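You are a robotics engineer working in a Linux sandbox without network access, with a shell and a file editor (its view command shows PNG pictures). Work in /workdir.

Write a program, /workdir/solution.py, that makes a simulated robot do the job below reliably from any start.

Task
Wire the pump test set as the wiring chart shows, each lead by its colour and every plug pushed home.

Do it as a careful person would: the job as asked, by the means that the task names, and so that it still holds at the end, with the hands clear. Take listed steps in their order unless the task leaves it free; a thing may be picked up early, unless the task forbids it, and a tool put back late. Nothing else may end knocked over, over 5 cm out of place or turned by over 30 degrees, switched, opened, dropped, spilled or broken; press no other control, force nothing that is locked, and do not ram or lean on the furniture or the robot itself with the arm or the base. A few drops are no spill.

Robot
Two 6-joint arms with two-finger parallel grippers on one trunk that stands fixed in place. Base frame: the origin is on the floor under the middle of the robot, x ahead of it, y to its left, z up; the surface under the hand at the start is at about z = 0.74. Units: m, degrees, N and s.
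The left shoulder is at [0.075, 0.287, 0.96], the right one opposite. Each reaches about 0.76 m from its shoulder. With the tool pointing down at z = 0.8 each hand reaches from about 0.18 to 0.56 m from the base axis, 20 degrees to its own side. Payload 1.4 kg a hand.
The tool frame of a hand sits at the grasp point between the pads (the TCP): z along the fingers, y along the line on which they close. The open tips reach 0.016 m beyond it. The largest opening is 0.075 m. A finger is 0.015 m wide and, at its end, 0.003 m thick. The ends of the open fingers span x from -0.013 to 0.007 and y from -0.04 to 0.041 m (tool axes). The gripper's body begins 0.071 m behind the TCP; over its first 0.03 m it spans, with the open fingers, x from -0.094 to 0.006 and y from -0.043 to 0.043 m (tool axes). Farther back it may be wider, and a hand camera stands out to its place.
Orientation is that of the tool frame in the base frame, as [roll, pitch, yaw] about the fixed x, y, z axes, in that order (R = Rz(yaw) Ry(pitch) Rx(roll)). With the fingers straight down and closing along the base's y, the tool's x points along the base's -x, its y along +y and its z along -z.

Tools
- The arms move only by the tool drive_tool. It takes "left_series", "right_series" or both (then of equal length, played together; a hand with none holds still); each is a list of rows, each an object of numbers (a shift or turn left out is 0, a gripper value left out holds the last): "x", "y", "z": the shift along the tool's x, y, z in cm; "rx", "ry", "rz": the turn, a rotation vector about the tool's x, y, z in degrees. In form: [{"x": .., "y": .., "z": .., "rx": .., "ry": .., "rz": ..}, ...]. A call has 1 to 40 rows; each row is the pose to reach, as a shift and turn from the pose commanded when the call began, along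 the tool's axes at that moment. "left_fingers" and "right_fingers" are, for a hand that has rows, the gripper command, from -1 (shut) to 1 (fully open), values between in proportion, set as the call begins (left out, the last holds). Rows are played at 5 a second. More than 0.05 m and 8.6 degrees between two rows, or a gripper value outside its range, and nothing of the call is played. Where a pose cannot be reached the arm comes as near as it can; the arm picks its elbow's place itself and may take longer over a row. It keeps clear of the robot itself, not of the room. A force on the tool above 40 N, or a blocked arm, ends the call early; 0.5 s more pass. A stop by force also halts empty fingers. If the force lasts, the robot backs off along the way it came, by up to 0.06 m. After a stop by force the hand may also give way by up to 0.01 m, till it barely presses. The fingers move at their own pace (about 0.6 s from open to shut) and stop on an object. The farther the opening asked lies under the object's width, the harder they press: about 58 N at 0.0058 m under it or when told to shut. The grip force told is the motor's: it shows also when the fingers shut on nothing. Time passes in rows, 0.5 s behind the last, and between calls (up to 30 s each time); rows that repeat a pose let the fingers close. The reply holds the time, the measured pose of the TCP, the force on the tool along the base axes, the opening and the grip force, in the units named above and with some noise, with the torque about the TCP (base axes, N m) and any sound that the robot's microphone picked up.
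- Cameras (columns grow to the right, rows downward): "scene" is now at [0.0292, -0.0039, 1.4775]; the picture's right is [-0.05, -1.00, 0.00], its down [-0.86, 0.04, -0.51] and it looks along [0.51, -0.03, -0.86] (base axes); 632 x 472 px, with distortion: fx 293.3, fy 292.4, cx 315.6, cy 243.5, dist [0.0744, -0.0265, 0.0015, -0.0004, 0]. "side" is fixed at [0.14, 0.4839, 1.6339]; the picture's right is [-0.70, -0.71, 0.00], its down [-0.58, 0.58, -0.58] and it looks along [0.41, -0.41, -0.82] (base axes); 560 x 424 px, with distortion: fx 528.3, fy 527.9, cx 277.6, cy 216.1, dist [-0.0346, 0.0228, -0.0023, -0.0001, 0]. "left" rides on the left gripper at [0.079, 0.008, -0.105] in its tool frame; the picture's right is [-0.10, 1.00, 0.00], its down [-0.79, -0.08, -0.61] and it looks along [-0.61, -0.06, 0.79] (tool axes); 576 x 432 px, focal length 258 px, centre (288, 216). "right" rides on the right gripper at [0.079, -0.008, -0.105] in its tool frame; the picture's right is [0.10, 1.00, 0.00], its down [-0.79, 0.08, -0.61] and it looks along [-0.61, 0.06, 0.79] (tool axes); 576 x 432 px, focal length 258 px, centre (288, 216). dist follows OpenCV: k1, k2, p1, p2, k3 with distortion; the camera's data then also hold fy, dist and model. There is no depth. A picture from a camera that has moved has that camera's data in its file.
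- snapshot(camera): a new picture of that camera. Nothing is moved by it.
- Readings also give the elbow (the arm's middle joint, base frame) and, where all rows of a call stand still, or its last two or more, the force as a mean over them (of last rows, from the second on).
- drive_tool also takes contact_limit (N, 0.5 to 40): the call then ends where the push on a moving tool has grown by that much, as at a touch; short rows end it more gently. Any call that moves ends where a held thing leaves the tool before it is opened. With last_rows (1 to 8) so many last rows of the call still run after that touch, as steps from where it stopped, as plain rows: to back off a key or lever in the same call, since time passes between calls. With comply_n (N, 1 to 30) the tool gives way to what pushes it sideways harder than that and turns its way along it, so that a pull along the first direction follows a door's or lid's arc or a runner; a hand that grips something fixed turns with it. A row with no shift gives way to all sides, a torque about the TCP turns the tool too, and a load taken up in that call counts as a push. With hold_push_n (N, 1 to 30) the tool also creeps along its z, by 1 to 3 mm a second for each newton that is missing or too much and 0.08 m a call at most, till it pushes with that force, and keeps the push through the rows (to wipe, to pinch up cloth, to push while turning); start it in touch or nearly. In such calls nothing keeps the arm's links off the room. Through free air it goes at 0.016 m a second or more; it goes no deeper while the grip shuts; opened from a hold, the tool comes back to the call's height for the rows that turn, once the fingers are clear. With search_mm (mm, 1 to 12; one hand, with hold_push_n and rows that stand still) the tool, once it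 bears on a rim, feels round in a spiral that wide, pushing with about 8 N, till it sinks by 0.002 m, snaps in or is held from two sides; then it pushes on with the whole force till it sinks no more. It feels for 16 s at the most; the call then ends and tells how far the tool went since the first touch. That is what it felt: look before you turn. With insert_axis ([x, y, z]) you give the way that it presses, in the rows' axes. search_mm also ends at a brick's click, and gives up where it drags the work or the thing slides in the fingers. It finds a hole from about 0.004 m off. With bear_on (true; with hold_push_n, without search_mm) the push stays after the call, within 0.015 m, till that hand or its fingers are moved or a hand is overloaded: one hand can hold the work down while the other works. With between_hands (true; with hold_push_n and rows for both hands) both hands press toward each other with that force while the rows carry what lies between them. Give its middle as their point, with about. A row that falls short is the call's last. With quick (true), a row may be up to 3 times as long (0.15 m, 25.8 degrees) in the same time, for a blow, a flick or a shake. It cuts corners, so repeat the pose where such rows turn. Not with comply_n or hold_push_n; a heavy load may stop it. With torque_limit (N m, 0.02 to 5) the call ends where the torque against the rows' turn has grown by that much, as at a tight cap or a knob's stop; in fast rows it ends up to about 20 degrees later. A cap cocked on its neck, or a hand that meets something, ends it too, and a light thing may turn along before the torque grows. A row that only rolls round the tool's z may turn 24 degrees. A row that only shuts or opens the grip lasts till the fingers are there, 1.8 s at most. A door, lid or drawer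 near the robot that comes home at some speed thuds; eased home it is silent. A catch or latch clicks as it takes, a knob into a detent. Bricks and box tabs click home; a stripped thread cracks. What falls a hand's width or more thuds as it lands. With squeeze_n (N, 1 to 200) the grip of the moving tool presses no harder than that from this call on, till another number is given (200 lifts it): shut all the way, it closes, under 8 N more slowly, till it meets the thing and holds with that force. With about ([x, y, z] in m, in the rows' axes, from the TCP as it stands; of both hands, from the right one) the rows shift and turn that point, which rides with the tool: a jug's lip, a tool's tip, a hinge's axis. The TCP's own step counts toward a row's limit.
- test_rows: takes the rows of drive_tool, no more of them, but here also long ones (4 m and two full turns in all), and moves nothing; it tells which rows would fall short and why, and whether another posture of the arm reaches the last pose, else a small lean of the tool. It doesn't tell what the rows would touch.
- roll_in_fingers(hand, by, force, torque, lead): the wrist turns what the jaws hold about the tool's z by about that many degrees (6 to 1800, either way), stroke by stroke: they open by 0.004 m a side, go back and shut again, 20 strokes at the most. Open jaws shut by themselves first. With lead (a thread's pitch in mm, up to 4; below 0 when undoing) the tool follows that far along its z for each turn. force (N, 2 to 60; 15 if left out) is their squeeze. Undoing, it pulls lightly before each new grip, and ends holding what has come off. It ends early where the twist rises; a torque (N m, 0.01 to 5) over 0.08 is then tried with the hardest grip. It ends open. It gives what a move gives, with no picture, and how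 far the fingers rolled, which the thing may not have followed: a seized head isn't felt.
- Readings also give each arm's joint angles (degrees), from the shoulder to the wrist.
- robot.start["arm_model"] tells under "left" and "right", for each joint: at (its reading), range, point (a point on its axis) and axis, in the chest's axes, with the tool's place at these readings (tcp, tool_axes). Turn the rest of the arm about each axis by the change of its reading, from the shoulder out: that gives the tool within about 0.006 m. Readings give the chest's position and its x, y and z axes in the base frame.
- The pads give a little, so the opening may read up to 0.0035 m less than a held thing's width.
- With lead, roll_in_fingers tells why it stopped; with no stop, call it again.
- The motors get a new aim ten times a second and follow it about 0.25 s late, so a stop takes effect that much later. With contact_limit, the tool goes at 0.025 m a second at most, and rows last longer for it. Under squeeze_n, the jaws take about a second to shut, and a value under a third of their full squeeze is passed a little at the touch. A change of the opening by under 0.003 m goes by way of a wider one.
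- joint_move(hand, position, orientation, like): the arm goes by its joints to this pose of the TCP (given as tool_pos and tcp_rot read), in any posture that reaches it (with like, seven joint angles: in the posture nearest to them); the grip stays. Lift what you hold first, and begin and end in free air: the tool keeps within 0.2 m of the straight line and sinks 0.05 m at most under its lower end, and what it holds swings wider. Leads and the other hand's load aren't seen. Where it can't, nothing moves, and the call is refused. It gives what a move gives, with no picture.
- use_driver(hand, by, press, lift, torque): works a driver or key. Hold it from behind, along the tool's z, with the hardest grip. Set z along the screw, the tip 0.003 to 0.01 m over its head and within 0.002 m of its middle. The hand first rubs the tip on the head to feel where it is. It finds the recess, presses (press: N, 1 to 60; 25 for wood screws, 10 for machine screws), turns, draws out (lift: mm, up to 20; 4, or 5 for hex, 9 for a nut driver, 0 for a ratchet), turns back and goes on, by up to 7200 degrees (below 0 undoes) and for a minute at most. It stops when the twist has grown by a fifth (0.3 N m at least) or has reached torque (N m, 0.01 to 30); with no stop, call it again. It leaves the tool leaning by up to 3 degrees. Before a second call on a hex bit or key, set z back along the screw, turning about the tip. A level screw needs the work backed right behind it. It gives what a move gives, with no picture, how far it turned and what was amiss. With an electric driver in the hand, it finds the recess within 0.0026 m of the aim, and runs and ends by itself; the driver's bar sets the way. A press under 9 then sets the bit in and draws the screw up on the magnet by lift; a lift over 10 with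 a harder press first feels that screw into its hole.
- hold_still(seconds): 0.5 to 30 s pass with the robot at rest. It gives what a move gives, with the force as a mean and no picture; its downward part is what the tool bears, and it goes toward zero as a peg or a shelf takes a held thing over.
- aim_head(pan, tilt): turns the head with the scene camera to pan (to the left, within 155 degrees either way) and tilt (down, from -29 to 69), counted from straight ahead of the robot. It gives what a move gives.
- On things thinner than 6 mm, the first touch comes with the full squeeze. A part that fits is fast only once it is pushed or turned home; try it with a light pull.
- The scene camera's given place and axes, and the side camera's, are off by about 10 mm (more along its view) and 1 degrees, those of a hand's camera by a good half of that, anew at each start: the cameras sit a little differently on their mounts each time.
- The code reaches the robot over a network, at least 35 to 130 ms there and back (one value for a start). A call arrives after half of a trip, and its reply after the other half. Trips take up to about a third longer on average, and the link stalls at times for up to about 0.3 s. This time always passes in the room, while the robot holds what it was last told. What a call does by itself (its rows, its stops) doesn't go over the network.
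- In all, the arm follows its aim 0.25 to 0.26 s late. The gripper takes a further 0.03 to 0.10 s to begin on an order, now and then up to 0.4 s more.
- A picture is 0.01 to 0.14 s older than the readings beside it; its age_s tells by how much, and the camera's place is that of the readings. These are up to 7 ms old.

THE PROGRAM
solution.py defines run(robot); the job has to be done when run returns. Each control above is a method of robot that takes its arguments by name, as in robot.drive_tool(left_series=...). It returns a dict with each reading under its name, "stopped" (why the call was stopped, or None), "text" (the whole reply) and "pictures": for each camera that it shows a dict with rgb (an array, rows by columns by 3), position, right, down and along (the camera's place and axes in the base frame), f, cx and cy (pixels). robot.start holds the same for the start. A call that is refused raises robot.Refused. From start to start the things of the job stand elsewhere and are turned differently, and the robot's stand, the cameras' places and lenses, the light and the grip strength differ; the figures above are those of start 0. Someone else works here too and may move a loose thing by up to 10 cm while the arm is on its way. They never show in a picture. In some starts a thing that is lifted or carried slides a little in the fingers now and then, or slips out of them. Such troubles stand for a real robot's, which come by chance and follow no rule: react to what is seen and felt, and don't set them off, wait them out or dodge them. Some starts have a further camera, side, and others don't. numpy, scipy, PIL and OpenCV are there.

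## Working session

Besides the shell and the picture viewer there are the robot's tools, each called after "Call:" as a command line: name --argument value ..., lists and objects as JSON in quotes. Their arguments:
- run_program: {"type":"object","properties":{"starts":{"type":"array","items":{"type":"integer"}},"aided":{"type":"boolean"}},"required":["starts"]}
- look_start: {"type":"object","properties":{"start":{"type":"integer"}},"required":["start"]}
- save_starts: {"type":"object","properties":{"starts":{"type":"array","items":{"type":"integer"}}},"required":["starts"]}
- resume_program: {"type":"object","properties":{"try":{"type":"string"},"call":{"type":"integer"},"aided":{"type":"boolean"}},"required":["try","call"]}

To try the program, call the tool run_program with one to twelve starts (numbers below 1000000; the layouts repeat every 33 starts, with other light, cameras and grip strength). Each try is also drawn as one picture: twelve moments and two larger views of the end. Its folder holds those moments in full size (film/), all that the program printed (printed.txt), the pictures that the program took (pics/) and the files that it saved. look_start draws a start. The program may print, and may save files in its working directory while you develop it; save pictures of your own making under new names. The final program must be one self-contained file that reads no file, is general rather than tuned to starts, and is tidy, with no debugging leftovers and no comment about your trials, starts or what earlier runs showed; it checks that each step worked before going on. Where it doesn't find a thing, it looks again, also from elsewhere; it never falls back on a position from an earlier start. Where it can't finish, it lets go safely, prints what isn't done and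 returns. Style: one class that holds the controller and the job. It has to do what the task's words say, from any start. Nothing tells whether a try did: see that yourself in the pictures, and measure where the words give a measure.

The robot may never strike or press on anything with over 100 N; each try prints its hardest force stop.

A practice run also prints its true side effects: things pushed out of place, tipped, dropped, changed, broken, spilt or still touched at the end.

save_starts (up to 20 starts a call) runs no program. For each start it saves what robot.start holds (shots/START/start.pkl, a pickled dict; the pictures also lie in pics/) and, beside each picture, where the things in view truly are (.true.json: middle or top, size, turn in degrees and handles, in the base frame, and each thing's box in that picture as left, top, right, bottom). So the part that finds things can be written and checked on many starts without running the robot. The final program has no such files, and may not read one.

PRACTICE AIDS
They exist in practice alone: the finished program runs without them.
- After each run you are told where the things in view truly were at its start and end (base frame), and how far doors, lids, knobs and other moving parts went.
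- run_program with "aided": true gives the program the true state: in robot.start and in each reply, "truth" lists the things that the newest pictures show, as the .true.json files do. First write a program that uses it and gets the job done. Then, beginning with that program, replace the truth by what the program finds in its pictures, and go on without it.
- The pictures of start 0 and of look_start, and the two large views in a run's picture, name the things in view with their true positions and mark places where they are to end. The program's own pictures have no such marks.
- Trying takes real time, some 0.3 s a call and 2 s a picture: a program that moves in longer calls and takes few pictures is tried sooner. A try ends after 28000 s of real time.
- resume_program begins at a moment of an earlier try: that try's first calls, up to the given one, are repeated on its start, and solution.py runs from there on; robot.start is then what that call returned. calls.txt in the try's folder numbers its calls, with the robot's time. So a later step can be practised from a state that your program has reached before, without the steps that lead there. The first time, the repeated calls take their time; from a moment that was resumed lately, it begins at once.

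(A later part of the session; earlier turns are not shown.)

```bash
cd /workdir; cat src/p1_head.py src/p2_arm.py
```

```text
"""Wire the pump test set: find the boxes, read their labels, and plug in five leads.

Poses are 4 x 4 matrices. A plug's frame lies where its pin leaves the body, a socket's
frame on the panel; both have x along the pin and z up, so they coincide when it is home.
"""
from collections import Counter
from itertools import product
from types import SimpleNamespace as Record

import cv2
import numpy as np
from numpy.linalg import inv, norm
from scipy import fft
from scipy.optimize import linear_sum_assignment
from scipy.spatial.transform import Rotation

HANDS = ("left", "right")
SIDE = {"left": 1, "right": -1}
# The height of the bench, and the least x at which a low hand clears the robot's own stand.
TABLE, STAND = 0.74, 0.138

# The arms: joint stiffness (N m / rad), how far a joint's reading may be off and its play
# (rad), and a posture from which inverse kinematics starts.
STIFFNESS = np.array([80, 80, 80, 10, 10, 10])
JOINT_ERROR, JOINT_PLAY = np.radians([1, 1.3, 1.3, 2, 2, 2.2]), np.radians(0.4)
POSTURE = np.radians([0, 25, 110, 20, 90, 0])

# The wiring chart: the two sockets of each lead.
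CHART = {
    "red": (("ARRAY", "*"), ("CONTROLLER", "P+")),
    "black": (("ARRAY", "_"), ("CONTROLLER", "P-")),
    "brown": (("CONTROLLER", "U"), ("MOTOR", "U")),
    "blue": (("CONTROLLER", "V"), ("MOTOR", "V")),
    "yellow": (("CONTROLLER", "W"), ("MOTOR", "W")),
}

# Front panels: width, sockets from left to right, and the labels to be found over them.
PANELS = {
    "ARRAY": (0.096, (0.021, -0.021), ("*", "_")),
    "CONTROLLER": (0.234, (0.09, 0.05, -0.01, -0.05, -0.09), ("P+", "P-", "U", "V", "W")),
    "MOTOR": (0.136, (0.042, 0.0, -0.042), ("U", "V", "W")),
}
# What stands on a box: how far behind its panel that begins, and how high above the sockets.
ROOFS = {"ARRAY": (0, 0.054), "CONTROLLER": (0.004, 0.074), "MOTOR": (0.015, 0.1)}
SOCKET_HEIGHT, SOCKET_RADIUS, PANEL_TOP = 0.045, 0.009, 0.054
LABEL_LINE, TITLE_LINE, INK_PIXEL = 0.0147, 0.0355, 0.00025
LETTER_UNITS = {"ARRAY": 0.000965, "CONTROLLER": 0.00094, "MOTOR": 0.00094}

# A plug: its pin, and its body, boot and cable as prisms of (sides, (x, radius), (x, radius)).
PIN, BODY, PLUG_RADIUS, LEAD = 0.016, 0.03, 0.0063, 0.486
PLUG_PARTS = ((8, (0, 0.0064), (-BODY, 0.0068)), (16, (-BODY, 0.0046), (-0.043, 0.0026)),
              (16, (-0.043, 0.0024), (-0.049, 0.0024)))
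PLUG_BLOCK = (-0.05, -0.007, -0.007), (0.002, 0.007, 0.007)

# How each colour differs from the bench in log(R/G), log(G/B): direction and strength.
TINTS = {"red": (-3, 0.9), "black": (-126, 0.25), "brown": (26, 0.28), "blue": (-133, 0.9),
         "yellow": (89, 0.95)}
# The same difference for a plug in glare and for one in shade.
SHADES = {"red": ((0.33, -0.11), (1.2, -0.02)), "black": ((-0.08, -0.1), (-0.16, -0.2)),
          "brown": ((0.06, -0.06), (0.33, 0.16)), "blue": ((-0.25, -0.4), (-0.75, -0.76)),
          "yellow": ((0.03, 0.35), (0.03, 1.05))}
VEIL, FAINT_EDGE = 20, 0.012
# How clear a sighting of a plug has to be to be followed, to be noted, and to end the search.
FAINT, LIKELY, CERTAIN = 0.62, 0.95, 1.3

# The strip of the bench that is mapped, in cells of this size.
CELL = 0.002
BENCH = np.mgrid[0.16:0.56:CELL, -0.7:0.76:CELL, TABLE + PLUG_RADIUS:1:1][..., 0].transpose(1, 2, 0)

# One finger in the tool frame, with y counted outward from its pad.
FINGER_BACK = np.array([(0.004, 0.0022, 0.0155), (0.004, 0.007, -0.0114), (0.004, 0.0098, -0.0194),
                        (0.004, 0.0188, -0.0407), (0.003, 0.026, -0.054), (0.003, 0.026, -0.068)])
FINGER_FRONT = np.array([(0.003, 0, 0.0157), (-0.0074, 0, 0.0155), (-0.0205, 0, 0.0009),
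                         (-0.0437, 0.001, -0.0276), (-0.064, 0, -0.041), (-0.089, 0, -0.048)])
# The gripper's body and the camera, as opposite corners.
HAND_BLOCKS = (((-0.094, -0.044, -0.13), (0.006, 0.044, -0.071)),
               ((0.052, -0.028, -0.14), (0.1, 0.028, -0.095)))
FULL_GAP, PICK_GAP, GRIP_GAPS = 0.075, 0.024, (0.009, 0.0138)

# A plug is held with the fingers tilted along it and its front this far ahead of the TCP.
TILT, OVERHANG, GRIP_POINT = 37, 0.029, (-0.022, 0, 0)
# Where the pin feels for the hole, in mm to the left of and above the socket's middle as seen.
FEELING = ((0, -2), (0, -3.5), (0, -1.5), (0, 1), (2.5, -2), (-2.5, -2), (0, -5.5))
# The push that feels for it, as (advance, force).
PROBE = ((0.007, 1), (0.011, 5), (0.016, 10), (0.017, 16), (0.017, 16), (0.014, 0))
# The pushes that follow, as (force, upward or downward lean, how deep the pin has to be by then).
SHOVES = ((24, 5, 0.003), (27, 9, 0.006), (30, 11, 0.008), (30, 12, 0.009))
# Each attempt at a job adds to its trouble; with this much it is given up.
HOPELESS = 120


def arc(x, y, a, b, start, end):
    angles = np.radians(np.linspace(start, end, 16))
    return list(zip(x + a * np.cos(angles), y + b * np.sin(angles)))


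def bowl(low, right):
    bend = arc(right - 3.4, (12.95 + low) / 2, 3.4, (12.95 - low) / 2, 90, -90)
    return [(2.8, 12.95), *bend, (2.8, low)]


# The lettering of the panels as (advance, strokes); "*" and "_" are a lone plus and minus.
STEM = [(2.85, -2), (2.85, 16)]
GLYPHS = {
    "A": (14.8, [[(1.3, -2), (7.4, 14.4), (13.5, -2)], [(4, 4.7), (11, 4.7)]]),
    "C": (14.8, [arc(7.9, 7.05, 5.6, 6.1, 30, 330)]),
    "E": (13.7, [STEM, [(2.8, 12.95), (11.2, 12.95)], [(2.8, 7.1), (10.6, 7.1)],
                 [(2.8, 1.15), (11.6, 1.15)]]),
    "L": (12.5, [STEM, [(2.8, 1.15), (10.7, 1.15)]]),
    "M": (17.1, [STEM, [(3.4, 15), (8.5, 0.2), (13.7, 15)], [(14.3, -2), (14.3, 16)]]),
    "N": (14.8, [STEM, [(3, 14), (11.9, 0)], [(12.1, -2), (12.1, 16)]]),
    "O": (15.9, [arc(7.95, 7.05, 5.65, 6.1, 0, 180), arc(7.95, 7.05, 5.65, 6.1, 180, 360)]),
    "P": (13.7, [STEM, bowl(6.1, 11.5)]),
    "R": (14.8, [STEM, bowl(6.5, 12.1), [(8.8, 6.3), (13.8, -2)]]),
    "T": (12.5, [[(6.25, -2), (6.25, 13)], [(1.5, 12.95), (11, 12.95)]]),
    "U": (14.8, [[(2.7, 16), *arc(7.4, 5.2, 4.7, 4.2, 180, 360), (12.1, 16)]]),
    "V": (13.7, [[(1, 16), (6.85, 0), (12.7, 16)]]),
    "W": (19.3, [[(1.1, 16), (5.4, -0.4), (9.65, 14.4), (13.9, -0.4), (18.2, 16)]]),
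    "Y": (11.8, [[(-1.1, 16), (4.95, 6.2), (11, 16)], [(4.95, 6.2), (4.95, -2)]]),
    "+": (12.0, [[(2, 6.8), (10, 6.8)], [(6, 2.8), (6, 10.8)]]),
    "-": (6.8, [[(2, 5.3), (4.8, 5.3)]]),
    "*": (12.4, [[(1.6, 7.7), (10.4, 7.7)], [(6, 3.3), (6, 12.1)]]),
    "_": (12.0, [[(1, 6.65), (11, 6.65)]]),
}


def frame(position=(0, 0, 0), yaw=0.0, roll=0.0, tilt=0.0):
    """A pose turned to the left by yaw, rolled about its x, then with its x raised by tilt."""
    pose = np.eye(4)
    pose[:3, :3] = Rotation.from_euler("ZXY", [yaw, roll, -tilt], degrees=True).as_matrix()
    pose[:3, 3] = position
    return pose


def hand_frame(position, yaw=0.0, roll=0.0, tilt=0.0):
    """A tool pose: fingers straight down at tilt 0, pointing along yaw at tilt 90."""
    return frame(position, yaw, roll, tilt) @ np.diag([-1.0, 1, -1, 1])


def hand_angles(pose):
    """The yaw, roll and tilt of a tool pose."""
    turn = Rotation.from_matrix(pose[:3, :3] * [-1, 1, -1])
    return turn.as_euler("ZXY", degrees=True) * [1, 1, -1]


def twist(step):
    pose = np.eye(4)
    pose[:3, :3], pose[:3, 3] = Rotation.from_rotvec(step[3:6]).as_matrix(), step[:3]
    return pose


def untwist(pose):
    return np.r_[pose[:3, 3], Rotation.from_matrix(pose[:3, :3]).as_rotvec()]


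def carry(pose, points):
    return np.asarray(points) @ pose[:3, :3].T + pose[:3, 3]


def heading(pose):
    return np.degrees(np.arctan2(pose[1, 0], pose[0, 0]))


def doubt(millimetres, degrees):
    """The covariance of a pose, along and about its own axes."""
    return np.diag(np.r_[np.ones(3) * millimetres / 1000, np.ones(3) * np.radians(degrees)] ** 2)


def project(view, points):
    local = (np.asarray(points) - view.eye[:3, 3]) @ view.eye[:3, :3]
    return view.centre + view.focal * local[..., :2] / np.maximum(local[..., 2:], 1e-3)


def sample(image, pixels):
    grid = np.clip(pixels, -9, 9999).astype(np.float32).reshape(len(pixels), -1, 2)
    values = cv2.remap(image, grid, None, cv2.INTER_LINEAR, borderMode=cv2.BORDER_REPLICATE)
    return values.reshape(pixels.shape[:-1] + image.shape[2:])


def correlate(image, template):
    """The sum of a template's products with each window of an image, over all channels."""
    size = [fft.next_fast_len(count, True) for count in image.shape[:2]]
    whole, part = (fft.rfft2(np.atleast_3d(each), size, axes=(0, 1)) for each in (image, template))
    rows, columns = np.subtract(image.shape[:2], template.shape[:2]) + 1
    return fft.irfft2(np.einsum("ijk,ijk->ij", whole, part.conj()), size)[:rows, :columns]


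def resemble(image, usable, template):
    """The correlation coefficient of a template with the usable pixels in each window of an image."""
    def covariance(both, first, second):
        return both - first * second / count

    image, ones = image * usable, np.ones_like(template)
    count, seen, drawn = correlate(usable, ones) + 1, correlate(image, ones), correlate(usable, template)
    least = 0.6 * template.var() * template.size
    return covariance(correlate(image, template), seen, drawn) / np.sqrt(
        np.maximum(covariance(correlate(image ** 2, ones), seen, seen), 1e-6 * template.size)
        * np.maximum(covariance(correlate(usable, template ** 2), drawn, drawn), least))


def segments(line, length):
    """Cut a polyline into pieces of about that length: (starts, ends)."""
    cuts = [np.linspace(a, b, max(2, int(round(norm(b - a) / length)) + 1))
            for a, b in zip(line[:-1], line[1:])]
    return np.vstack([cut[:-1] for cut in cuts]), np.vstack([cut[1:] for cut in cuts])


def ramp(value, zero, one):
    return np.clip((value - zero) / (one - zero), 0, 1)


def raised(pose, height, back=0.0):
    return frame((-back, 0, height)) @ pose


def middle(plug_pose):
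    return carry(plug_pose, (-BODY / 2, 0, 0))


def corners(low, high):
    return np.array(list(product(*zip(low, high))))


class Setback(Exception):
    """A step did not work out."""


class Wiring:
    """The controller of both arms and the wiring job."""

    def __init__(self, robot):
        self.robot, self.reply = robot, robot.start
        self.arms = {hand: self.load_arm(hand) for hand in HANDS}
        # What is learnt on the way: each arm's joint errors, then each box's x, y and yaw.
        self.state = np.zeros(21)
        self.state_cov = np.diag(np.r_[JOINT_ERROR, JOINT_ERROR, (0.1, 0.1, 0.02) * 3] ** 2)
        self.boxes, self.sockets, self.plugs, self.ghosts = {}, [], [], []
        self.clutter = np.ones(BENCH.shape[:2], np.float32)
        # The hands that are free, the leads drawn out so far, and what has failed how badly.
        self.hands, self.draws, self.trouble, self.sounds = HANDS, [], Counter(), ""

    # ------------------------------------------------------------------ arms

    def load_arm(self, hand):
        start = self.robot.start
        model, chest = start["arm_model"][hand], frame(start["chest position"])
        chest[:3, :3] = np.transpose(start["chest axes"])
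        used = np.flatnonzero(norm(model["axis"], axis=1) > 0.5)
        axes = np.array(model["axis"])[used] @ chest[:3, :3].T
        tool = frame(model["tcp"])
        tool[:3, :3] = Rotation.from_matrix(np.transpose(model["tool_axes"])).as_matrix()
        mount = inv(self.read_pose(hand)) @ self.camera_pose(start["pictures"][hand])
        return Record(used=used, at=np.radians(model["at"])[used], tool=chest @ tool,
                      limits=np.radians(model["range"])[used].T, told_mount=mount, mount=mount,
                      points=carry(chest, model["point"])[used], slot=6 * HANDS.index(hand) + np.arange(6),
                      axes=axes / norm(axes, axis=1, keepdims=True))

    def read_pose(self, hand):
        pose = frame(self.reply[hand + "_tool_pos"])
        pose[:3, :3] = Rotation.from_euler("xyz", self.reply[hand + "_tcp_rot"], True).as_matrix()
        return pose

    def angles(self, hand):
        return np.radians(self.reply[hand + "_joint angles"])[self.arms[hand].used]

    def gap(self, hand):
        return self.reply[hand + "_finger_gap"]

    def holding(self, hand):
        return self.gap(hand) > 0.003 and self.reply[hand + "_finger_force"] > 20

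    def forward(self, hand, angles, point=(0, 0, 0)):
        """The tool's pose at these joint angles, and the Jacobian of a point on the tool."""
        arm, pose, links = self.arms[hand], np.eye(4), np.tile(np.eye(4), (6, 1, 1))
        links[:, :3, :3] = Rotation.from_rotvec(arm.axes * (angles - arm.at)[:, None]).as_matrix()
        links[:, :3, 3] = arm.points - np.einsum("nij,nj->ni", links[:, :3, :3], arm.points)
        points, axes = [], []
        for link, origin, axis in zip(links, arm.points, arm.axes):
            pose = pose @ link
            points.append(carry(pose, origin))
            axes.append(pose[:3, :3] @ axis)
        pose = pose @ arm.tool
        return pose, np.hstack([np.cross(axes, carry(pose, point) - points), axes]).T

    def inverse(self, hand, target, angles=POSTURE):
        """The joint angles for a tool pose, and the degrees they keep from their limits."""
        weights = np.array([1, 1, 1, 0.2, 0.2, 0.2])
        for _ in range(25):
            pose, slopes = self.forward(hand, angles)
            error = weights * np.r_[(target - pose)[:3, 3], untwist(target @ inv(pose))[3:]]
            if norm(error) < 5e-5:
                return angles, self.margin(hand, angles)
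            slopes = weights[:, None] * slopes
            step = np.linalg.solve(slopes.T @ slopes + 1e-4 * np.eye(6), slopes.T @ error)
            angles = angles + step * min(1, 0.5 / np.abs(step).max())
        return angles, -90

    def margin(self, hand, angles):
        low, high = self.arms[hand].limits
        return np.degrees(np.minimum(angles - low, high - angles).min())

    def correction(self, hand, angles, state):
        """What takes the tool's pose as read to where the tool truly is."""
        truly = self.forward(hand, angles + state[self.arms[hand].slot])[0]
        return truly @ inv(self.forward(hand, angles)[0])

    def pose(self, hand):
        return self.correction(hand, self.angles(hand), self.state) @ self.read_pose(hand)

    def as_read(self, hand, pose):
        """What the readings will tell when the tool truly has this pose."""
        angles = self.inverse(hand, pose, self.angles(hand))[0] - self.state[self.arms[hand].slot]
        return inv(self.correction(hand, angles, self.state)) @ pose

    def learn(self, hand, noise, misfit):
        """A Kalman update of the state, by a misfit that would be zero if it were right."""
        rest = misfit(self.state)
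        slopes = np.transpose([(misfit(self.state + step) - rest) / 1e-5 for step in np.eye(21) * 1e-5])
        play = slopes[:, self.arms[hand].slot] * JOINT_PLAY
        spread = slopes @ self.state_cov @ slopes.T + noise + play @ play.T
        surprise = rest @ np.linalg.solve(spread, rest) / len(rest)
        self.debug3 = surprise
        gain = self.state_cov @ slopes.T @ inv(spread) / max(1, surprise / 3)
        self.state = self.state - gain @ rest
        self.state_cov = self.state_cov - gain @ slopes @ self.state_cov

    def play(self, hand, steps, **options):
        """Drive a hand through poses that are given in its present tool frame."""
        units = np.r_[np.full(3, 100), np.full(3, np.degrees(1))]
        rows = [dict(zip(("x", "y", "z", "rx", "ry", "rz"), (untwist(step) * units).tolist()))
                for step in steps]
        try:
            self.reply = self.robot.drive_tool(**{hand + "_series": rows}, **options)
        except self.robot.Refused as refusal:
            raise Setback(f"a move of the {hand} hand was refused ({refusal})") from refusal
        self.sounds += str(self.reply.get("heard", ""))

    def set_gap(self, hand, width):
        if abs(self.gap(hand) - width) > 0.002:
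            self.play(hand, [np.eye(4)], **{hand + "_fingers": 2 * width / FULL_GAP - 1})

    @staticmethod
    def path(poses, pace=1.0):
        """Evenly spaced tool poses from the first of these poses through the others."""
        points, rows = [np.r_[pose[:3, 3], hand_angles(pose)] for pose in poses], []
        for start, end in zip(points, points[1:]):
            count = max(norm((end - start)[:3]) / 0.03, np.abs(end - start)[3:].sum() / 8) / pace
            rows += [hand_frame(point[:3], *point[3:])
                     for point in np.linspace(start, end, int(count) + 2)[1:]]
        return rows

    def move(self, hand, *poses, pace=1.0):
        """Move through poses; with a lead in hand in short stretches, in case it catches."""
        way = [self.read_pose(hand)] + [self.as_read(hand, pose) for pose in poses]
        rows = way[:1] + self.path(way, pace)
        stretch, allowed = (int(2 / pace), 0.035) if self.holding(hand) else (40, 0.055)
        for first in range(0, len(rows) - 1, stretch):
            start, *part = rows[first:first + stretch + 1]
            self.play(hand, [inv(start) @ row for row in part])
            if self.reply["stopped"]:
                raise Setback(f"the {hand} hand met something ({self.reply['stopped']})")
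            if norm((self.read_pose(hand) - part[-1])[:3, 3]) > allowed:
                back = self.path([part[-1], self.read_pose(hand)])[:40]
                self.play(hand, [inv(part[-1]) @ row for row in back])
                raise Setback(f"the {hand} hand was held back")

    def settle(self, hand, target, tolerance, point=(0, 0, 0)):
        """Repeat a move until a point of the tool is there, in spite of sag and friction."""
        for _ in range(6):
            error = inv(self.pose(hand)) @ target
            if norm(carry(error, point) - point) < tolerance and norm(untwist(error)[3:]) < 0.025:
                return
            self.move(hand, target, pace=0.4)

    def pressing(self, hand, angles, point, force):
        """The joint angles to aim at, so that the soft joints press with a force at a point."""
        return angles + self.forward(hand, angles, point)[1][:3].T @ force / STIFFNESS

    def push(self, hand, point, axes, stages, pace=1.0):
        """Press a point of the tool through stages of (advance, force ahead, leftward, upward)."""
        def aim(stage):
            there = self.inverse(hand, frame(axes[:3, 0] * stage[0]) @ start, angles)[0]
            there = self.pressing(hand, there, point, axes[:3, :3] @ stage[1:])
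            return inv(start) @ self.forward(hand, there)[0]

        angles, steps, stages = self.angles(hand), [], np.array([(0, 0, 0, 0), *stages])
        start = self.forward(hand, angles)[0]
        for stage, following in zip(stages, stages[1:]):
            change = untwist(inv(aim(stage)) @ aim(following)) / pace
            count = max(norm(change[:3]) / 0.043, norm(change[3:]) / 0.135,
                        abs(following[0] - stage[0]) / 0.0025)
            steps += map(aim, np.linspace(stage, following, int(count) + 2)[1:])
        self.play(hand, steps[:40])

    # ------------------------------------------------------------------ keeping clear

    def hand_points(self, gap):
        """Points along the edges of the fingers, the gripper's body and the camera."""
        lines = [self.finger(part, side, gap) for part in (FINGER_BACK, FINGER_FRONT) for side in (1, -1)]
        lines += [corners(*block)[[0, 1, 3, 2, 6, 7, 5, 4, 0, 2, 3, 7, 6, 4, 5, 1]] for block in HAND_BLOCKS]
        return np.vstack([np.r_[segments(line, 0.01)[0], line] for line in lines])

    def fingertip_level(self, pose, gap):
        tips = np.r_[FINGER_BACK[:1], FINGER_FRONT[:2]]
        return min(carry(pose, self.finger(tips, side, gap))[:, 2].min() for side in (1, -1))

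    def blocks(self):
        """The boxes and the plugs in them, as (pose, lower corner, upper corner)."""
        for name, box in self.boxes.items():
            pose, half, (behind, top) = self.box_pose(box), PANELS[name][0] / 2 + 0.002, ROOFS[name]
            yield pose, (0, -half, -SOCKET_HEIGHT), (0.1, half, PANEL_TOP)
            yield pose, (behind, -half, 0), (0.1, half, top)
        for socket in self.sockets:
            if socket.done:
                yield self.socket_pose(socket), *PLUG_BLOCK

    def clearances(self, poses, points):
        """For each tool pose, how near these points of the hand come to a box or a plug in one."""
        cloud, gaps = np.array([carry(pose, points) for pose in poses]), [np.ones(len(poses))]
        for pose, low, high in self.blocks():
            local = carry(inv(pose), cloud)
            gaps.append(norm(local - np.clip(local, low, high), axis=2).min(axis=1))
        return np.min(gaps, axis=0)

    def within_reach(self, hand, pose):
        """The pose, drawn toward the middle of the arm's range as far as it has to be."""
        inward = np.r_[(0.27, 0.29 * SIDE[hand]) - pose[:2, 3], 0]
        for share in np.arange(0, 0.7, 0.04):
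            if self.inverse(hand, frame(share * inward) @ pose)[1] > 1:
                return frame(share * inward) @ pose
        return pose

    def travel(self, hand, goal, load=np.zeros((0, 3))):
        """Go to a pose by the most direct way that is clear, with an idle other hand parked."""
        for other in set(self.hands) - {hand}:
            self.park(other)
        start, points = self.pose(hand), np.r_[self.hand_points(self.gap(hand)), load]
        wanted, best = min(0.03, 0.9 * self.clearances([start, goal], points).min()), (-1, None)
        for lift in (None, (0.01, 0.03), (0.02, 0.06), (0.06, 0.03), (0.06, 0.09), (0.11, 0.05)):
            way = [self.within_reach(hand, raised(end, *lift)) for end in (start, goal) if lift] + [goal]
            room = self.clearances(self.path([start, *way], 0.5), points).min()
            best = max(best, (room, way), key=lambda option: option[0])
            if room >= wanted:
                break
        self.move(hand, *best[1])

    def park(self, hand):
        start, goal = self.pose(hand), hand_frame((0.25, 0.42 * SIDE[hand], 0.96), tilt=10)
        if norm(start[:3, 3] - goal[:3, 3]) > 0.05:
            self.move(hand, self.within_reach(hand, raised(start, max(0, 0.91 - start[2, 3]), 0.03)), goal)
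```

```bash
cd /workdir; cat src/p3_see.py
```

```text
    # ------------------------------------------------------------------ seeing

    def look(self, hand):
        """A picture of a hand's camera with the tool's pose and a mask of the usable pixels."""
        picture = self.robot.snapshot(camera=hand)["pictures"][hand]
        return self.make_view(hand, picture, self.gap(hand))

    @staticmethod
    def camera_pose(picture):
        pose = frame(picture["position"])
        axes = np.array([picture["right"], picture["down"], picture["along"]]).T
        pose[:3, :3] = Rotation.from_matrix(axes).as_matrix()
        return pose

    def make_view(self, hand, picture, gap):
        rgb = picture["rgb"].astype(np.float32)
        tones = np.log(np.maximum(cv2.GaussianBlur(rgb, (0, 0), 0.7) - VEIL, 6))
        view = Record(hand=hand, read=self.camera_pose(picture) @ inv(self.arms[hand].told_mount),
                      angles=self.angles(hand), focal=picture["f"], rgb=rgb,
                      centre=np.array([picture["cx"], picture["cy"]]), wood=None, grain=None,
                      dark=-np.log(rgb.mean(axis=2) + 5), chroma=-np.diff(tones, axis=2),
                      free=np.ones(rgb.shape[:2], np.float32))
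        tool = self.place(view)
        view.free[:2] = view.free[-2:] = view.free[:, :2] = view.free[:, -2:] = 0
        for side in (1, -1):
            back, front = (self.finger(part, side, gap) for part in (FINGER_BACK, FINGER_FRONT))
            self.blank(view, carry(tool, np.r_[back[:3], front[:4]]))
            self.blank(view, carry(tool, np.r_[back[2:], front[3:]]))
        body = np.array(list(product((0.008, -0.09), (-0.046, 0.046), (-0.058, -0.11))))
        self.blank(view, carry(tool, body))
        return view

    def place(self, view):
        """Set a view's tool and camera poses by the present calibration."""
        view.tool = self.correction(view.hand, view.angles, self.state) @ view.read
        view.eye = view.tool @ self.arms[view.hand].mount
        return view.tool

    @staticmethod
    def finger(points, side, gap):
        return (points + [0, gap / 2, 0]) * [1, side, 1]

    @staticmethod
    def blank(view, points):
        """Mark the pixels behind a convex thing as unusable."""
        hull = cv2.convexHull(np.clip(project(view, points), -9e3, 9e3).round().astype(np.int32))
        cv2.fillConvexPoly(view.free, hull, 0)
        cv2.polylines(view.free, [hull], True, 0, 4)

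    @staticmethod
    def edge_pixels(view, pose, edges):
        """The middles and outward normals, in the picture, of a model's edge pieces."""
        start, end = (project(view, carry(pose, points)) for points in edges)
        along = (end - start) / np.maximum(norm(end - start, axis=1, keepdims=True), 1e-6)
        return (start + end) / 2, along[:, ::-1] * [1, -1]

    def fit(self, view, edges, pose, cov, reaches, contrast, masked=True, guess=None):
        """Refine a pose so that the outline of a dark model lies on the picture's edges.

        pose and cov are what is known beforehand; a seventh unknown is how blur swells the outline.
        Returns the new pose, its covariance, and the share of the outline that has found its edge.
        """
        known, pose = pose, pose if guess is None else guess
        weight = np.zeros((7, 7))
        weight[:6, :6], weight[6, 6] = inv(cov), 1 / 0.4 ** 2
        for reach in reaches:
            pixels, normals = self.edge_pixels(view, pose, edges)
            steps = np.arange(-reach - 1, reach + 1.01, 0.25)
            lines = pixels[:, None] + steps[:, None] * normals[:, None]
            profile = sample(view.dark, lines)
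            fall, steps = profile[:, :-8] - profile[:, 8:], steps[4:-4]
            best = np.argmax(fall * (1 - 0.4 * (steps / reach) ** 2), axis=1)
            peak = fall[np.arange(len(best)), best]
            near = np.abs(steps - steps[best, None]) <= 1.25
            crest = np.maximum(fall - 0.6 * peak[:, None], 0) * near + 1e-9
            offset = crest @ steps / crest.sum(axis=1)
            visible = np.ones(len(best), bool)
            if masked:
                visible = sample(view.free, pixels[:, None])[:, 0] > 0.9
            found = visible & (peak > contrast) & (best > 0) & (best < len(steps) - 1)
            middles = (edges[0] + edges[1]) / 2
            moved = [project(view, carry(pose @ twist(step), middles)) for step in np.eye(6) * 1e-5]
            rest = project(view, carry(pose, middles))
            slopes = np.c_[np.sum((moved - rest) * normals, axis=2).T / 1e-5, np.ones(len(best))]
            pull, step = weight @ np.r_[untwist(inv(pose) @ known), 0], np.zeros(7)
            for _ in range(4):
                trust = found / (1 + ((offset - slopes @ step) / (0.4 * reach)) ** 2) ** 2
                information = slopes.T @ (trust[:, None] * slopes) + weight
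                step = np.linalg.solve(information, slopes.T @ (trust * offset) + pull)
            pose = pose @ twist(step)
        self.debug = pixels, normals, offset - slopes @ step, found, visible, step[6]
        matched = found & (np.abs(offset - slopes @ step) < 0.9)
        return pose, inv(information)[:6, :6], matched.sum() / max(visible.sum(), 12)

    def slide(self, view, edges, pose, across, along, contrast):
        """Shift a model across and along the line of sight to its strongest edges."""
        sight = pose[:3, 3] - view.eye[:3, 3]
        scale = sight @ view.eye[:3, 2] / view.focal
        span = np.arange(-(across / scale // 1.5), across / scale // 1.5 + 1) * 1.5
        shifts, found = np.array(list(product(span, span))), []
        for depth in np.linspace(-along, along, 2 * round(along / 0.006) + 1):
            placed = frame(sight / norm(sight) * depth) @ pose
            pixels, normals = self.edge_pixels(view, placed, edges)
            inside, outside = (sample(view.dark, shifts[:, None] + pixels + normals * step)
                               for step in (-2, 2))
            scores = np.clip((inside - outside) / contrast, -1, 1).mean(axis=1)
            shift = shifts[np.argmax(scores)] * scale * (1 + depth / norm(sight))
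            found.append((scores.max(), frame(view.eye[:3, :2] @ shift) @ placed))
        return max(found, key=lambda item: item[0])[1]

    def calibrate(self, view):
        """Find how the camera sits on the hand from the outline of the open fingers."""
        line, gap = np.r_[FINGER_BACK[3::-1], FINGER_FRONT[:4]], self.gap(view.hand)
        pieces = [segments(self.finger(line, side, gap)[::-side], 0.002) for side in (1, -1)]
        edges = [np.vstack(part) for part in zip(*pieces)]
        guess = self.slide(view, edges, view.tool, 0.02, 0.024, 0.3)
        tool, _, share = self.fit(view, edges, view.tool, doubt(6, 0.4), (6, 4, 3, 2, 2), 0.1,
                                  masked=False, guess=guess)
        if share > 0.6:
            self.arms[view.hand].mount = inv(tool) @ view.eye
        return share > 0.6

    # ------------------------------------------------------------------ panels

    @staticmethod
    def draw_panel(name, labels):
        """The ink on a panel, from its top down to just below the sockets."""
        (width, places, _), unit = PANELS[name], LETTER_UNITS[name]
        ink = np.zeros((round((PANEL_TOP + 0.012) / INK_PIXEL), round(width / INK_PIXEL)), np.uint8)

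        def pixels(points):
            spots = (np.array(points) * [1, -1] + [width / 2, PANEL_TOP]) / INK_PIXEL - 0.5
            return np.round(spots * 16).astype(np.int32)

        words = [(name, 0, TITLE_LINE)] + [(w, -y, LABEL_LINE) for w, y in zip(labels, places)]
        for word, centre, line in words:
            layer = np.zeros_like(ink)
            left = centre - unit * sum(GLYPHS[letter][0] for letter in word) / 2
            for advance, strokes in map(GLYPHS.get, word):
                lines = [pixels(np.array(stroke) * unit + [left, line]) for stroke in strokes]
                cv2.polylines(layer, lines, False, 255, 9, cv2.LINE_AA, 4)
                left += advance * unit
            top, bottom = pixels([(0, line + 14.2 * unit), (0, line)])[:, 1] // 16 + 1
            ink[top:bottom] |= layer[top:bottom]
        for y in places:
            cv2.circle(ink, pixels((-y, 0)), int(SOCKET_RADIUS / INK_PIXEL * 16), 255, -1,
                       cv2.LINE_AA, 4)
        return ink.astype(np.float32) / 255

    def panel_model(self, name, labels=()):
        """A panel's ink as a template of 1 mm pixels and as edge pieces in its own frame."""
        ink = self.draw_panel(name, labels)
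        fine = cv2.resize(cv2.GaussianBlur(ink, (0, 0), 1.2), None, fx=2, fy=2) > 0.5
        starts, ends = [], []
        for contour in cv2.findContours(fine.astype(np.uint8), cv2.RETR_LIST,
                                        cv2.CHAIN_APPROX_NONE)[0]:
            spots = (contour[::-12, 0] + 0.5) * INK_PIXEL / 2
            line = np.c_[np.zeros(len(spots)), [PANELS[name][0] / 2, PANEL_TOP] - spots]
            starts.append(line)
            ends.append(np.roll(line, -1, axis=0))
        template = cv2.resize(ink, None, fx=0.25, fy=0.25, interpolation=cv2.INTER_AREA)
        return Record(name=name, labels=labels, edges=(np.vstack(starts), np.vstack(ends)),
                      slot=12 + 3 * list(PANELS).index(name) + np.arange(3),
                      template=cv2.GaussianBlur(template, (0, 0), 0.9))

    @staticmethod
    def rectify(view, pose, size, margin):
        """The ink that the picture shows on a panel's plane in pixels of 1 mm, and the usable ones."""
        (rows, columns), (wider, taller) = size, margin
        y, z = np.meshgrid(columns / 2 - 0.5 - np.arange(-wider, columns + wider),
                           PANEL_TOP * 1000 - 0.5 - np.arange(-taller, rows + taller))
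        pixels = project(view, carry(pose, np.stack([0 * y, y, z], axis=2) / 1000))
        ink = cv2.morphologyEx(sample(view.dark, pixels), cv2.MORPH_TOPHAT, np.ones((21, 21)))
        return np.array([np.minimum(ink, 0.35), sample(view.free, pixels)])

    def match_panel(self, view, model, poses, margin):
        """Search the planes of these poses for a panel: (likeness, its pose)."""
        found = []
        for pose in poses:
            ink = self.rectify(view, pose, model.template.shape, margin)
            _, score, _, spot = cv2.minMaxLoc(resemble(*ink, model.template))
            found.append((score, pose @ frame(np.r_[0, np.subtract(margin, spot) / 1000])))
        return max(found, key=lambda item: item[0])

    def fit_panel(self, view, model, pose, cov, guess=None, reaches=(4, 3, 2.5, 2, 1.5, 1.5)):
        return self.fit(view, model.edges, pose, cov, reaches, 0.05, guess=guess)

    def find_panel(self, view, name):
        """Look for a box anywhere ahead of the camera, read its labels, and note it."""
        model, (x, y, _) = self.panel_model(name), view.eye[:3, 3]
        planes = [frame((x + ahead, y, TABLE + SOCKET_HEIGHT), yaw, roll)
                  for ahead in np.arange(0.14, 0.40, 0.02) for yaw in (-18, -6, 6, 18)
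                  for roll in (-3, 3)]
        _, pose = self.match_panel(view, model, planes, (200, 36))
        planes = [pose @ frame((ahead, 0, 0), yaw, roll) for ahead in np.linspace(-0.012, 0.012, 5)
                  for yaw in (-6, 0, 6) for roll in (-3, 0, 3)]
        score, pose = self.match_panel(view, model, planes, (12, 12))
        if score < 0.5:
            return
        pose, _, share = self.fit_panel(view, model, pose, doubt(15, (3, 3, 8)))
        labels, lead = self.read_labels(view, name, pose)
        self.debug2 = score, share, lead, labels, pose
        if share > 0.85 and lead > 0.1:
            box = self.boxes[name] = self.panel_model(name, labels)
            self.state[box.slot[:2]] = pose[:2, 3]

    def box_pose(self, box, state=None):
        x, y, yaw = (self.state if state is None else state)[box.slot]
        return frame((x, y, TABLE + SOCKET_HEIGHT), np.degrees(yaw))

    def spot_panel(self, view, box):
        """A known panel's pose and covariance as this view shows it, or None."""
        pose, steps = self.box_pose(box), np.linspace(-1, 1, 5)
        middles = project(view, carry(pose, box.edges[0]))
        if np.mean(sample(view.free, middles[None])) < 0.3:
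            return None
        planes = [pose @ frame((0.02 * ahead, 0, 0), 4 * yaw, 4 * roll)
                  for ahead in steps for yaw in steps[::2] for roll in steps]
        score, guess = self.match_panel(view, box, planes, (30, 30))
        pose, cov, share = self.fit_panel(view, box, pose, doubt(20, 6), guess)
        self.debug2 = score, share
        return (pose, cov) if score > 0.4 and share > 0.7 else None

    def learn_panel(self, view, box):
        """Improve the calibration and a box's place by this view; gives the panel as seen."""
        found = self.spot_panel(view, box)
        if found is None:
            return None
        seen = inv(view.tool) @ found[0]
        self.learn(view.hand, found[1] + doubt(1.5, 0.7), lambda state: untwist(
            inv(self.correction(view.hand, view.angles, state) @ view.read @ seen)
            @ self.box_pose(box, state)))
        return self.place(view) @ seen

    def read_labels(self, view, name, pose):
        """The labels from left to right, and how far that reading leads any swap of two."""
        width, places, words = PANELS[name]
        scores = np.zeros((len(places), len(words)))
        for column, word in enumerate(words):
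            template = self.panel_model(name, [word] * len(places)).template
            ink = self.rectify(view, pose, template.shape, (0, 0))
            for row, y in enumerate(places):
                centre = round((width / 2 - y) * 1000)
                scores[row, column] = resemble(*ink[:, 21:44, centre - 16:centre + 16],
                                               template[23:42, centre - 14:centre + 14]).max()
        order = linear_sum_assignment(-scores)[1]
        scores = scores[:, order]
        swaps = np.diag(scores)[:, None] + np.diag(scores) - scores - scores.T
        lead = np.min(swaps + 9 * np.eye(len(order))) * (np.diag(scores).min() > 0.6)
        return [words[index] for index in order], lead
```

```bash
cd /workdir; cat src/p4_plugs.py
```

```text
    # ------------------------------------------------------------------ plugs

    @staticmethod
    def off_wood(view):
        """How each pixel's chroma differs from that of the bench."""
        if view.wood is None:
            pixels = project(view, BENCH[40::8, 60:-60:8])
            view.wood = np.median(sample(view.chroma, pixels)[sample(view.free, pixels) > 0.9], axis=0)
        return view.chroma - view.wood

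    def tint(self, view, colour):
        """How much each pixel has a lead's colour: 0 on the bench, about 1 on the lead."""
        angle, strength = TINTS[colour]
        axes = frame(yaw=angle)[:2, :2].astype(np.float32) / strength
        along, across = np.moveaxis(self.off_wood(view) @ axes, 2, 0)
        too_strong = ramp(cv2.dilate(along, np.ones((5, 5))), 2.1, 2.7)
        stray = np.maximum(np.abs(across) - 0.17 / strength, 0)
        return (np.clip(along - 1.5 * stray, -0.3, 1.3) * (1 - too_strong)).astype(np.float32)

    def colour_of(self, view, pose):
        """The colour of the lead that is most like what shows of a plug's body at this pose."""
        core = np.mgrid[-BODY:-0.002:0.003, -0.003:0.004:0.003, -0.003:0.004:0.003].reshape(3, 1, -1).T
        pixels = project(view, carry(pose, core))
        shades = sample(self.off_wood(view), pixels)[sample(view.free, pixels) > 0.9]
        if not len(shades):
            return None
        shade = np.median(shades, axis=0)
        return min(SHADES, key=lambda colour: norm(np.linspace(*SHADES[colour]) - shade, axis=1).min())

    def cues(self, view, colour):
        """Each pixel's tint, and how a sharp edge runs there as cosine and sine of twice its angle."""
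        if view.grain is None:
            tones = np.log(view.rgb + 5)
            tones = cv2.GaussianBlur(tones, (0, 0), 0.5) - cv2.GaussianBlur(tones, (0, 0), 3)
            dx, dy = (cv2.Scharr(tones, -1, *order) / 32 for order in ((1, 0), (0, 1)))
            tensor = np.stack([dx * dx - dy * dy, 2 * dx * dy, dx * dx + dy * dy], axis=2)
            tensor = cv2.GaussianBlur(tensor.mean(axis=3), (0, 0), 0.6)
            view.grain = tensor[..., :2] / (tensor[..., 2:] + FAINT_EDGE ** 2)
        return np.dstack([self.tint(view, colour), view.grain])

    def plug_edges(self, view, pose):
        """The pieces of a plug's edges in sight, and for each the side (if any) where it ends."""
        eye, hulls, pieces, owners = carry(inv(pose), view.eye[:3, 3]), [], [], []
        for part, (count, *ends) in enumerate(PLUG_PARTS):
            angles = (np.arange(count) + 0.5) * 2 * np.pi / count
            ring = np.c_[np.zeros(count), np.cos(angles), np.sin(angles)]
            front, rear = (ring * radius + [x, 0, 0] for x, radius in ends)
            outward = np.cross(np.roll(front, -1, axis=0) - front, front - rear)
            facing = np.sum(outward * (eye - front), axis=1) > 0
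            lines = [np.stack([front, rear], 1)[facing ^ np.roll(facing, 1) | facing & (part == 0)]]
            for rim, shown in ((front, eye[0] > front[0, 0]), (rear, eye[0] < rear[0, 0])):
                lines.append(np.stack([rim, np.roll(rim, -1, axis=0)], 1)[(facing | shown) & (part < 2)])
            lines = np.vstack(lines)
            lengths = norm(np.diff(project(view, carry(pose, lines)), axis=1), axis=2)[:, 0]
            for (start, end), cuts in zip(lines, 1 + np.minimum(lengths // 3, 12)):
                points = start + np.arange(cuts + 1)[:, None] * (end - start) / cuts
                pieces += zip(points, points[1:])
                owners += [part] * int(cuts)
            pixels = project(view, carry(pose, np.r_[front, rear])).astype(np.float32)
            hulls.append(cv2.convexHull(pixels)[:, 0])
        edges, hidden, covered = np.swapaxes(pieces, 0, 1), False, False
        pixels, normals = self.edge_pixels(view, pose, edges)
        spots = np.array([pixels - 0.2 * normals, pixels + 0.2 * normals])
        for part, hull in enumerate(hulls):
            legs, rays = np.roll(hull, -1, axis=0) - hull, spots[:, :, None] - hull
            inside = np.all(legs[:, 0] * rays[..., 1] > legs[:, 1] * rays[..., 0], axis=2)
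            nearer = np.subtract(owners, part) * (eye[0] - edges[0, :, 0]) > 0
            hidden, covered = hidden | inside.all(axis=0) & nearer, covered | inside
        return edges[:, ~hidden], (1.0 * covered[0] - covered[1])[~hidden]

    def plug_marks(self, view, poses):
        """Where the edges of a plug lie in the picture, at poses that are near the first."""
        edges, sides = self.plug_edges(view, poses[0])
        start, end = (project(view, points @ poses[:, :3, :3].swapaxes(1, 2) + poses[:, None, :3, 3])
                      for points in edges)
        lengths = norm(end - start, axis=2) + 1e-6
        dx, dy = np.moveaxis(end - start, 2, 0) / lengths
        crosswise = edges[0, :, 0] == edges[1, :, 0]
        return Record(pixels=(start + end) / 2, lengths=lengths * (1 + 1.5 * crosswise), rim=sides != 0,
                      outward=np.dstack([dy, -dx]) * sides[:, None],
                      grain=np.dstack([dy * dy - dx * dx, -2 * dx * dy]))

    def likeness(self, view, cues, poses):
        """For each pose, how well sharp edges and how well the tint show a plug there."""
        marks = self.plug_marks(view, poses)
        inner, outer = (np.minimum(sample(cues, marks.pixels + step * marks.outward)[..., 0], 0.8)
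                        for step in (-2, 2))
        values = np.array([np.sum(sample(cues, marks.pixels)[..., 1:] * marks.grain, axis=2),
                           np.clip((inner - outer) / 0.4, -1, 1)])
        lengths = np.array([marks.lengths, marks.lengths * marks.rim])
        seen = lengths * sample(view.free, marks.pixels)
        return np.sum(values * seen, axis=2) / np.maximum(seen.sum(axis=2), 0.8 * lengths.sum(axis=2))

    def sweep_plug(self, view, cues, pose, across):
        """Shift a plug across the line of sight to where it fits best: (score, pose)."""
        marks = self.plug_marks(view, pose[None])
        scale = (middle(pose) - view.eye[:3, 3]) @ view.eye[:3, 2] / view.focal
        pixels, lengths, reach = marks.pixels[0], marks.lengths[0], int(np.clip(across / scale, 1, 80))
        low = np.floor(pixels.min(axis=0)) - 3
        columns, rows = np.minimum(pixels.max(axis=0) - low + 4, 200).astype(int)
        template = np.zeros((rows, columns, 3), np.float32)
        stamps = [(0, np.c_[0 * lengths, marks.grain[0]] / lengths.sum())]
        stamps += [(step, np.outer(marks.rim, [-0.3 * step, 0, 0]) / (lengths @ marks.rim))
                   for step in (-2, 2)]
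        for step, values in stamps:
            u, v = np.minimum(pixels + step * marks.outward[0] - low, 199).round().astype(int).T
            np.add.at(template, (v, u), values * lengths[:, None])
        window = np.dstack(np.meshgrid(*(np.arange(-reach, size + reach) for size in (columns, rows))))
        seen = sample(cues, window + low) * sample(view.free, window + low)[..., None]
        _, score, _, spot = cv2.minMaxLoc(correlate(seen, template))
        return score, frame(view.eye[:3, :2] @ np.subtract(spot, reach) * scale) @ pose

    def refine_plug(self, view, cues, guess, known, cov):
        """Climb from a guess to the likeliest pose of a plug that is known roughly."""
        pivot, dice = frame((-BODY, 0, 0)), np.random.default_rng(0)
        sight = carry(inv(guess @ pivot), view.eye[:3, 3])
        spread = doubt(0.7, 3)
        spread[:3, :3] += np.outer(sight, sight) * 0.04 ** 2
        spread, best = inv(inv(spread) + inv(cov)), untwist(inv(known @ pivot) @ guess @ pivot)
        for _ in range(6):
            steps = np.r_[[best], dice.multivariate_normal(best, spread, 300)]
            poses = np.tile(np.eye(4), (len(steps), 1, 1))
            poses[:, :3, :3], poses[:, :3, 3] = Rotation.from_rotvec(steps[:, 3:]).as_matrix(), steps[:, :3]
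            poses = known @ pivot @ poses @ inv(pivot)
            sharp, tinted = self.likeness(view, cues, poses)
            scores = sharp + tinted / 2 - 0.01 * np.sum(steps @ inv(cov) * steps, axis=1)
            top = np.argsort(-scores)[:20]
            best, away = steps[top[0]], steps[top] - steps[top[0]]
            spread = away.T @ away / len(top) + spread / 20
        return Record(pose=poses[top[0]], sharp=sharp[top[0]], tinted=tinted[top[0]], score=scores[top[0]],
                      clear=(sharp + tinted)[top[0]])

    def match_plug(self, view, cues, known, cov, turns, depths, across):
        """Search for a plug round a pose: turned, nearer or farther, and shifted in the picture."""
        pivot, guesses = frame((-BODY / 2, 0, 0)), []
        sight = (known @ pivot)[:3, 3] - view.eye[:3, 3]
        for turn, depth in product(turns, depths):
            pose = frame(sight * depth) @ known @ pivot @ turn @ inv(pivot)
            score, pose = self.sweep_plug(view, cues, pose, across)
            step = untwist(inv(known @ pivot) @ pose @ pivot)
            guesses.append((score - 0.01 * step @ inv(cov + doubt(2, 2)) @ step, pose))
        guesses.sort(key=lambda guess: -guess[0])
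        return max((self.refine_plug(view, cues, pose, known, cov) for _, pose in guesses[:2]),
                   key=lambda found: found.score)

    @staticmethod
    def bench_pixels(view):
        """Where a view shows each cell of the bench, and which of them it shows well."""
        pixels = project(view, BENCH)
        return pixels, (sample(view.free, pixels) > 0.9) & (norm(BENCH - view.eye[:3, 3], axis=2) < 0.33)

    def thick_spots(self, view, tint):
        """Places on the bench where the colour lies wider than a cable and no wider than a plug."""
        pixels, shown = self.bench_pixels(view)
        shown &= sample(tint, pixels) > 0.4
        places, pixels, spots = BENCH[shown][:30000], pixels[shown][:30000], []
        if not len(places):
            return spots
        scale = view.focal / ((places - view.eye[:3, 3]) @ view.eye[:3, 2])
        circle = np.array(arc(0, 0, 1, 1, 0, 337.5)) * scale[:, None, None]
        inner, outer = (np.minimum(sample(tint, pixels[:, None] + circle * radius), 1)
                        for radius in (0.004, 0.016))
        scores = np.sort(inner)[:, :8].mean(axis=1) - np.sort(outer)[:, 6]
        while scores.max() > 0.25 and len(spots) < 4:
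            spots.append(places[np.argmax(scores)])
            scores[norm(places - spots[-1], axis=1) < 0.024] = 0
        return spots

    @staticmethod
    def tail(view, tint, pose):
        """How well a cable, straight or bent, leaves the rear of a lying plug."""
        bend, run = np.meshgrid(np.linspace(-24, 24, 13), np.linspace(0.006, 0.03, 9), indexing="ij")
        points = np.dstack([-0.043 - run, bend * run * (run + 0.006) / 2, -run / 10])
        return np.minimum(sample(tint, project(view, carry(pose, points))), 0.8).mean(axis=1).max()

    def find_plugs(self, view, colour):
        """The loose plugs of a colour that a view shows."""
        cues, plugs = self.cues(view, colour), []
        for spot in self.thick_spots(view, cues[..., 0]):
            tries = [self.sweep_plug(view, cues, frame(spot, yaw) @ frame((BODY / 2, 0, 0)), 0.012)
                     for yaw in range(0, 360, 12)]
            pose = max(tries, key=lambda item: item[0] + self.tail(view, cues[..., 0], item[1]) / 2)[1]
            known = frame((*pose[:2, 3], spot[2]), heading(pose))
            found = self.refine_plug(view, cues, pose, known, doubt((12, 12, 4), (2, 3, 12)))
            ahead, behind = (self.tail(view, cues[..., 0], found.pose @ end)
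                             for end in (frame((-BODY, 0, 0), 180), np.eye(4)))
            if self.colour_of(view, found.pose) == colour:
                plugs.append(Record(colour=colour, clear=found.clear - max(0, ahead - behind) / 2,
                                    pose=frame(found.pose[:3, 3], heading(found.pose))))
        return plugs

    def blank_leads(self, view, colour):
        """Mark the pixels of the other bright leads, which may hang before a plug, as unusable."""
        for other, (_, strength) in TINTS.items():
            if other != colour and strength > 0.5:
                view.free[cv2.dilate(self.tint(view, other), np.ones((3, 3))) > 0.65] = 0

    @staticmethod
    def level(view, pose, plane, limits):
        """Slide a seen plug along the line of sight, which tells little, toward its plane."""
        point = carry(pose, GRIP_POINT)
        sight, height = point - view.eye[:3, 3], carry(inv(plane), point)[2]
        return frame(-sight * np.clip(height, *limits) / (sight @ plane[:3, 2])) @ pose

    def follow_plug(self, hand, plug, across, landed=False):
        """Find a lying plug again from close by; gives how clearly it shows."""
        view, steps = self.look(hand), np.linspace(-1, 1, 5)
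        turns = [frame(yaw=yaw) for yaw in np.arange(-700 * across, 700 * across + 2, 4)]
        cov = doubt((600 * across, 600 * across, 2 + 120 * across), (4, 4, 500 * across))
        self.blank_leads(view, plug.colour)
        found = self.match_plug(view, self.cues(view, plug.colour), plug.pose, cov, turns,
                                steps * 4.5 * across, across)
        self.debug4 = view, found
        if self.colour_of(view, found.pose) != plug.colour:
            return 0
        if found.clear > FAINT:
            plane = frame((0, 0, self.fingertip_level(view.tool, self.gap(hand)) + PLUG_RADIUS))
            pose = self.level(view, found.pose, plane, (-0.002, 0.0007) if landed else (0, 0))
            plug.pose = frame(middle(pose), heading(pose)) @ frame((BODY / 2, 0, 0))
        return found.clear

    def follow_grip(self, view, colour, grip, plane):
        """See how a held plug sits in the fingers now; it is gripped in a known plane of the tool."""
        turns = [frame(tilt=tilt) for tilt in range(-16, 17, 4)]
        found = self.match_plug(view, self.cues(view, colour) * np.float32([0, 1, 1]), view.tool @ grip,
                                doubt((3, 0.4, 2), (2, 3.5, 1.2)), turns, (-0.05, 0, 0.05), 0.008)
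        self.debug4 = view, found
        pose = found.pose if found.sharp > 0.3 else view.tool @ grip
        return inv(view.tool) @ self.level(view, pose, view.tool @ plane, (-0.01, 0.01))
```

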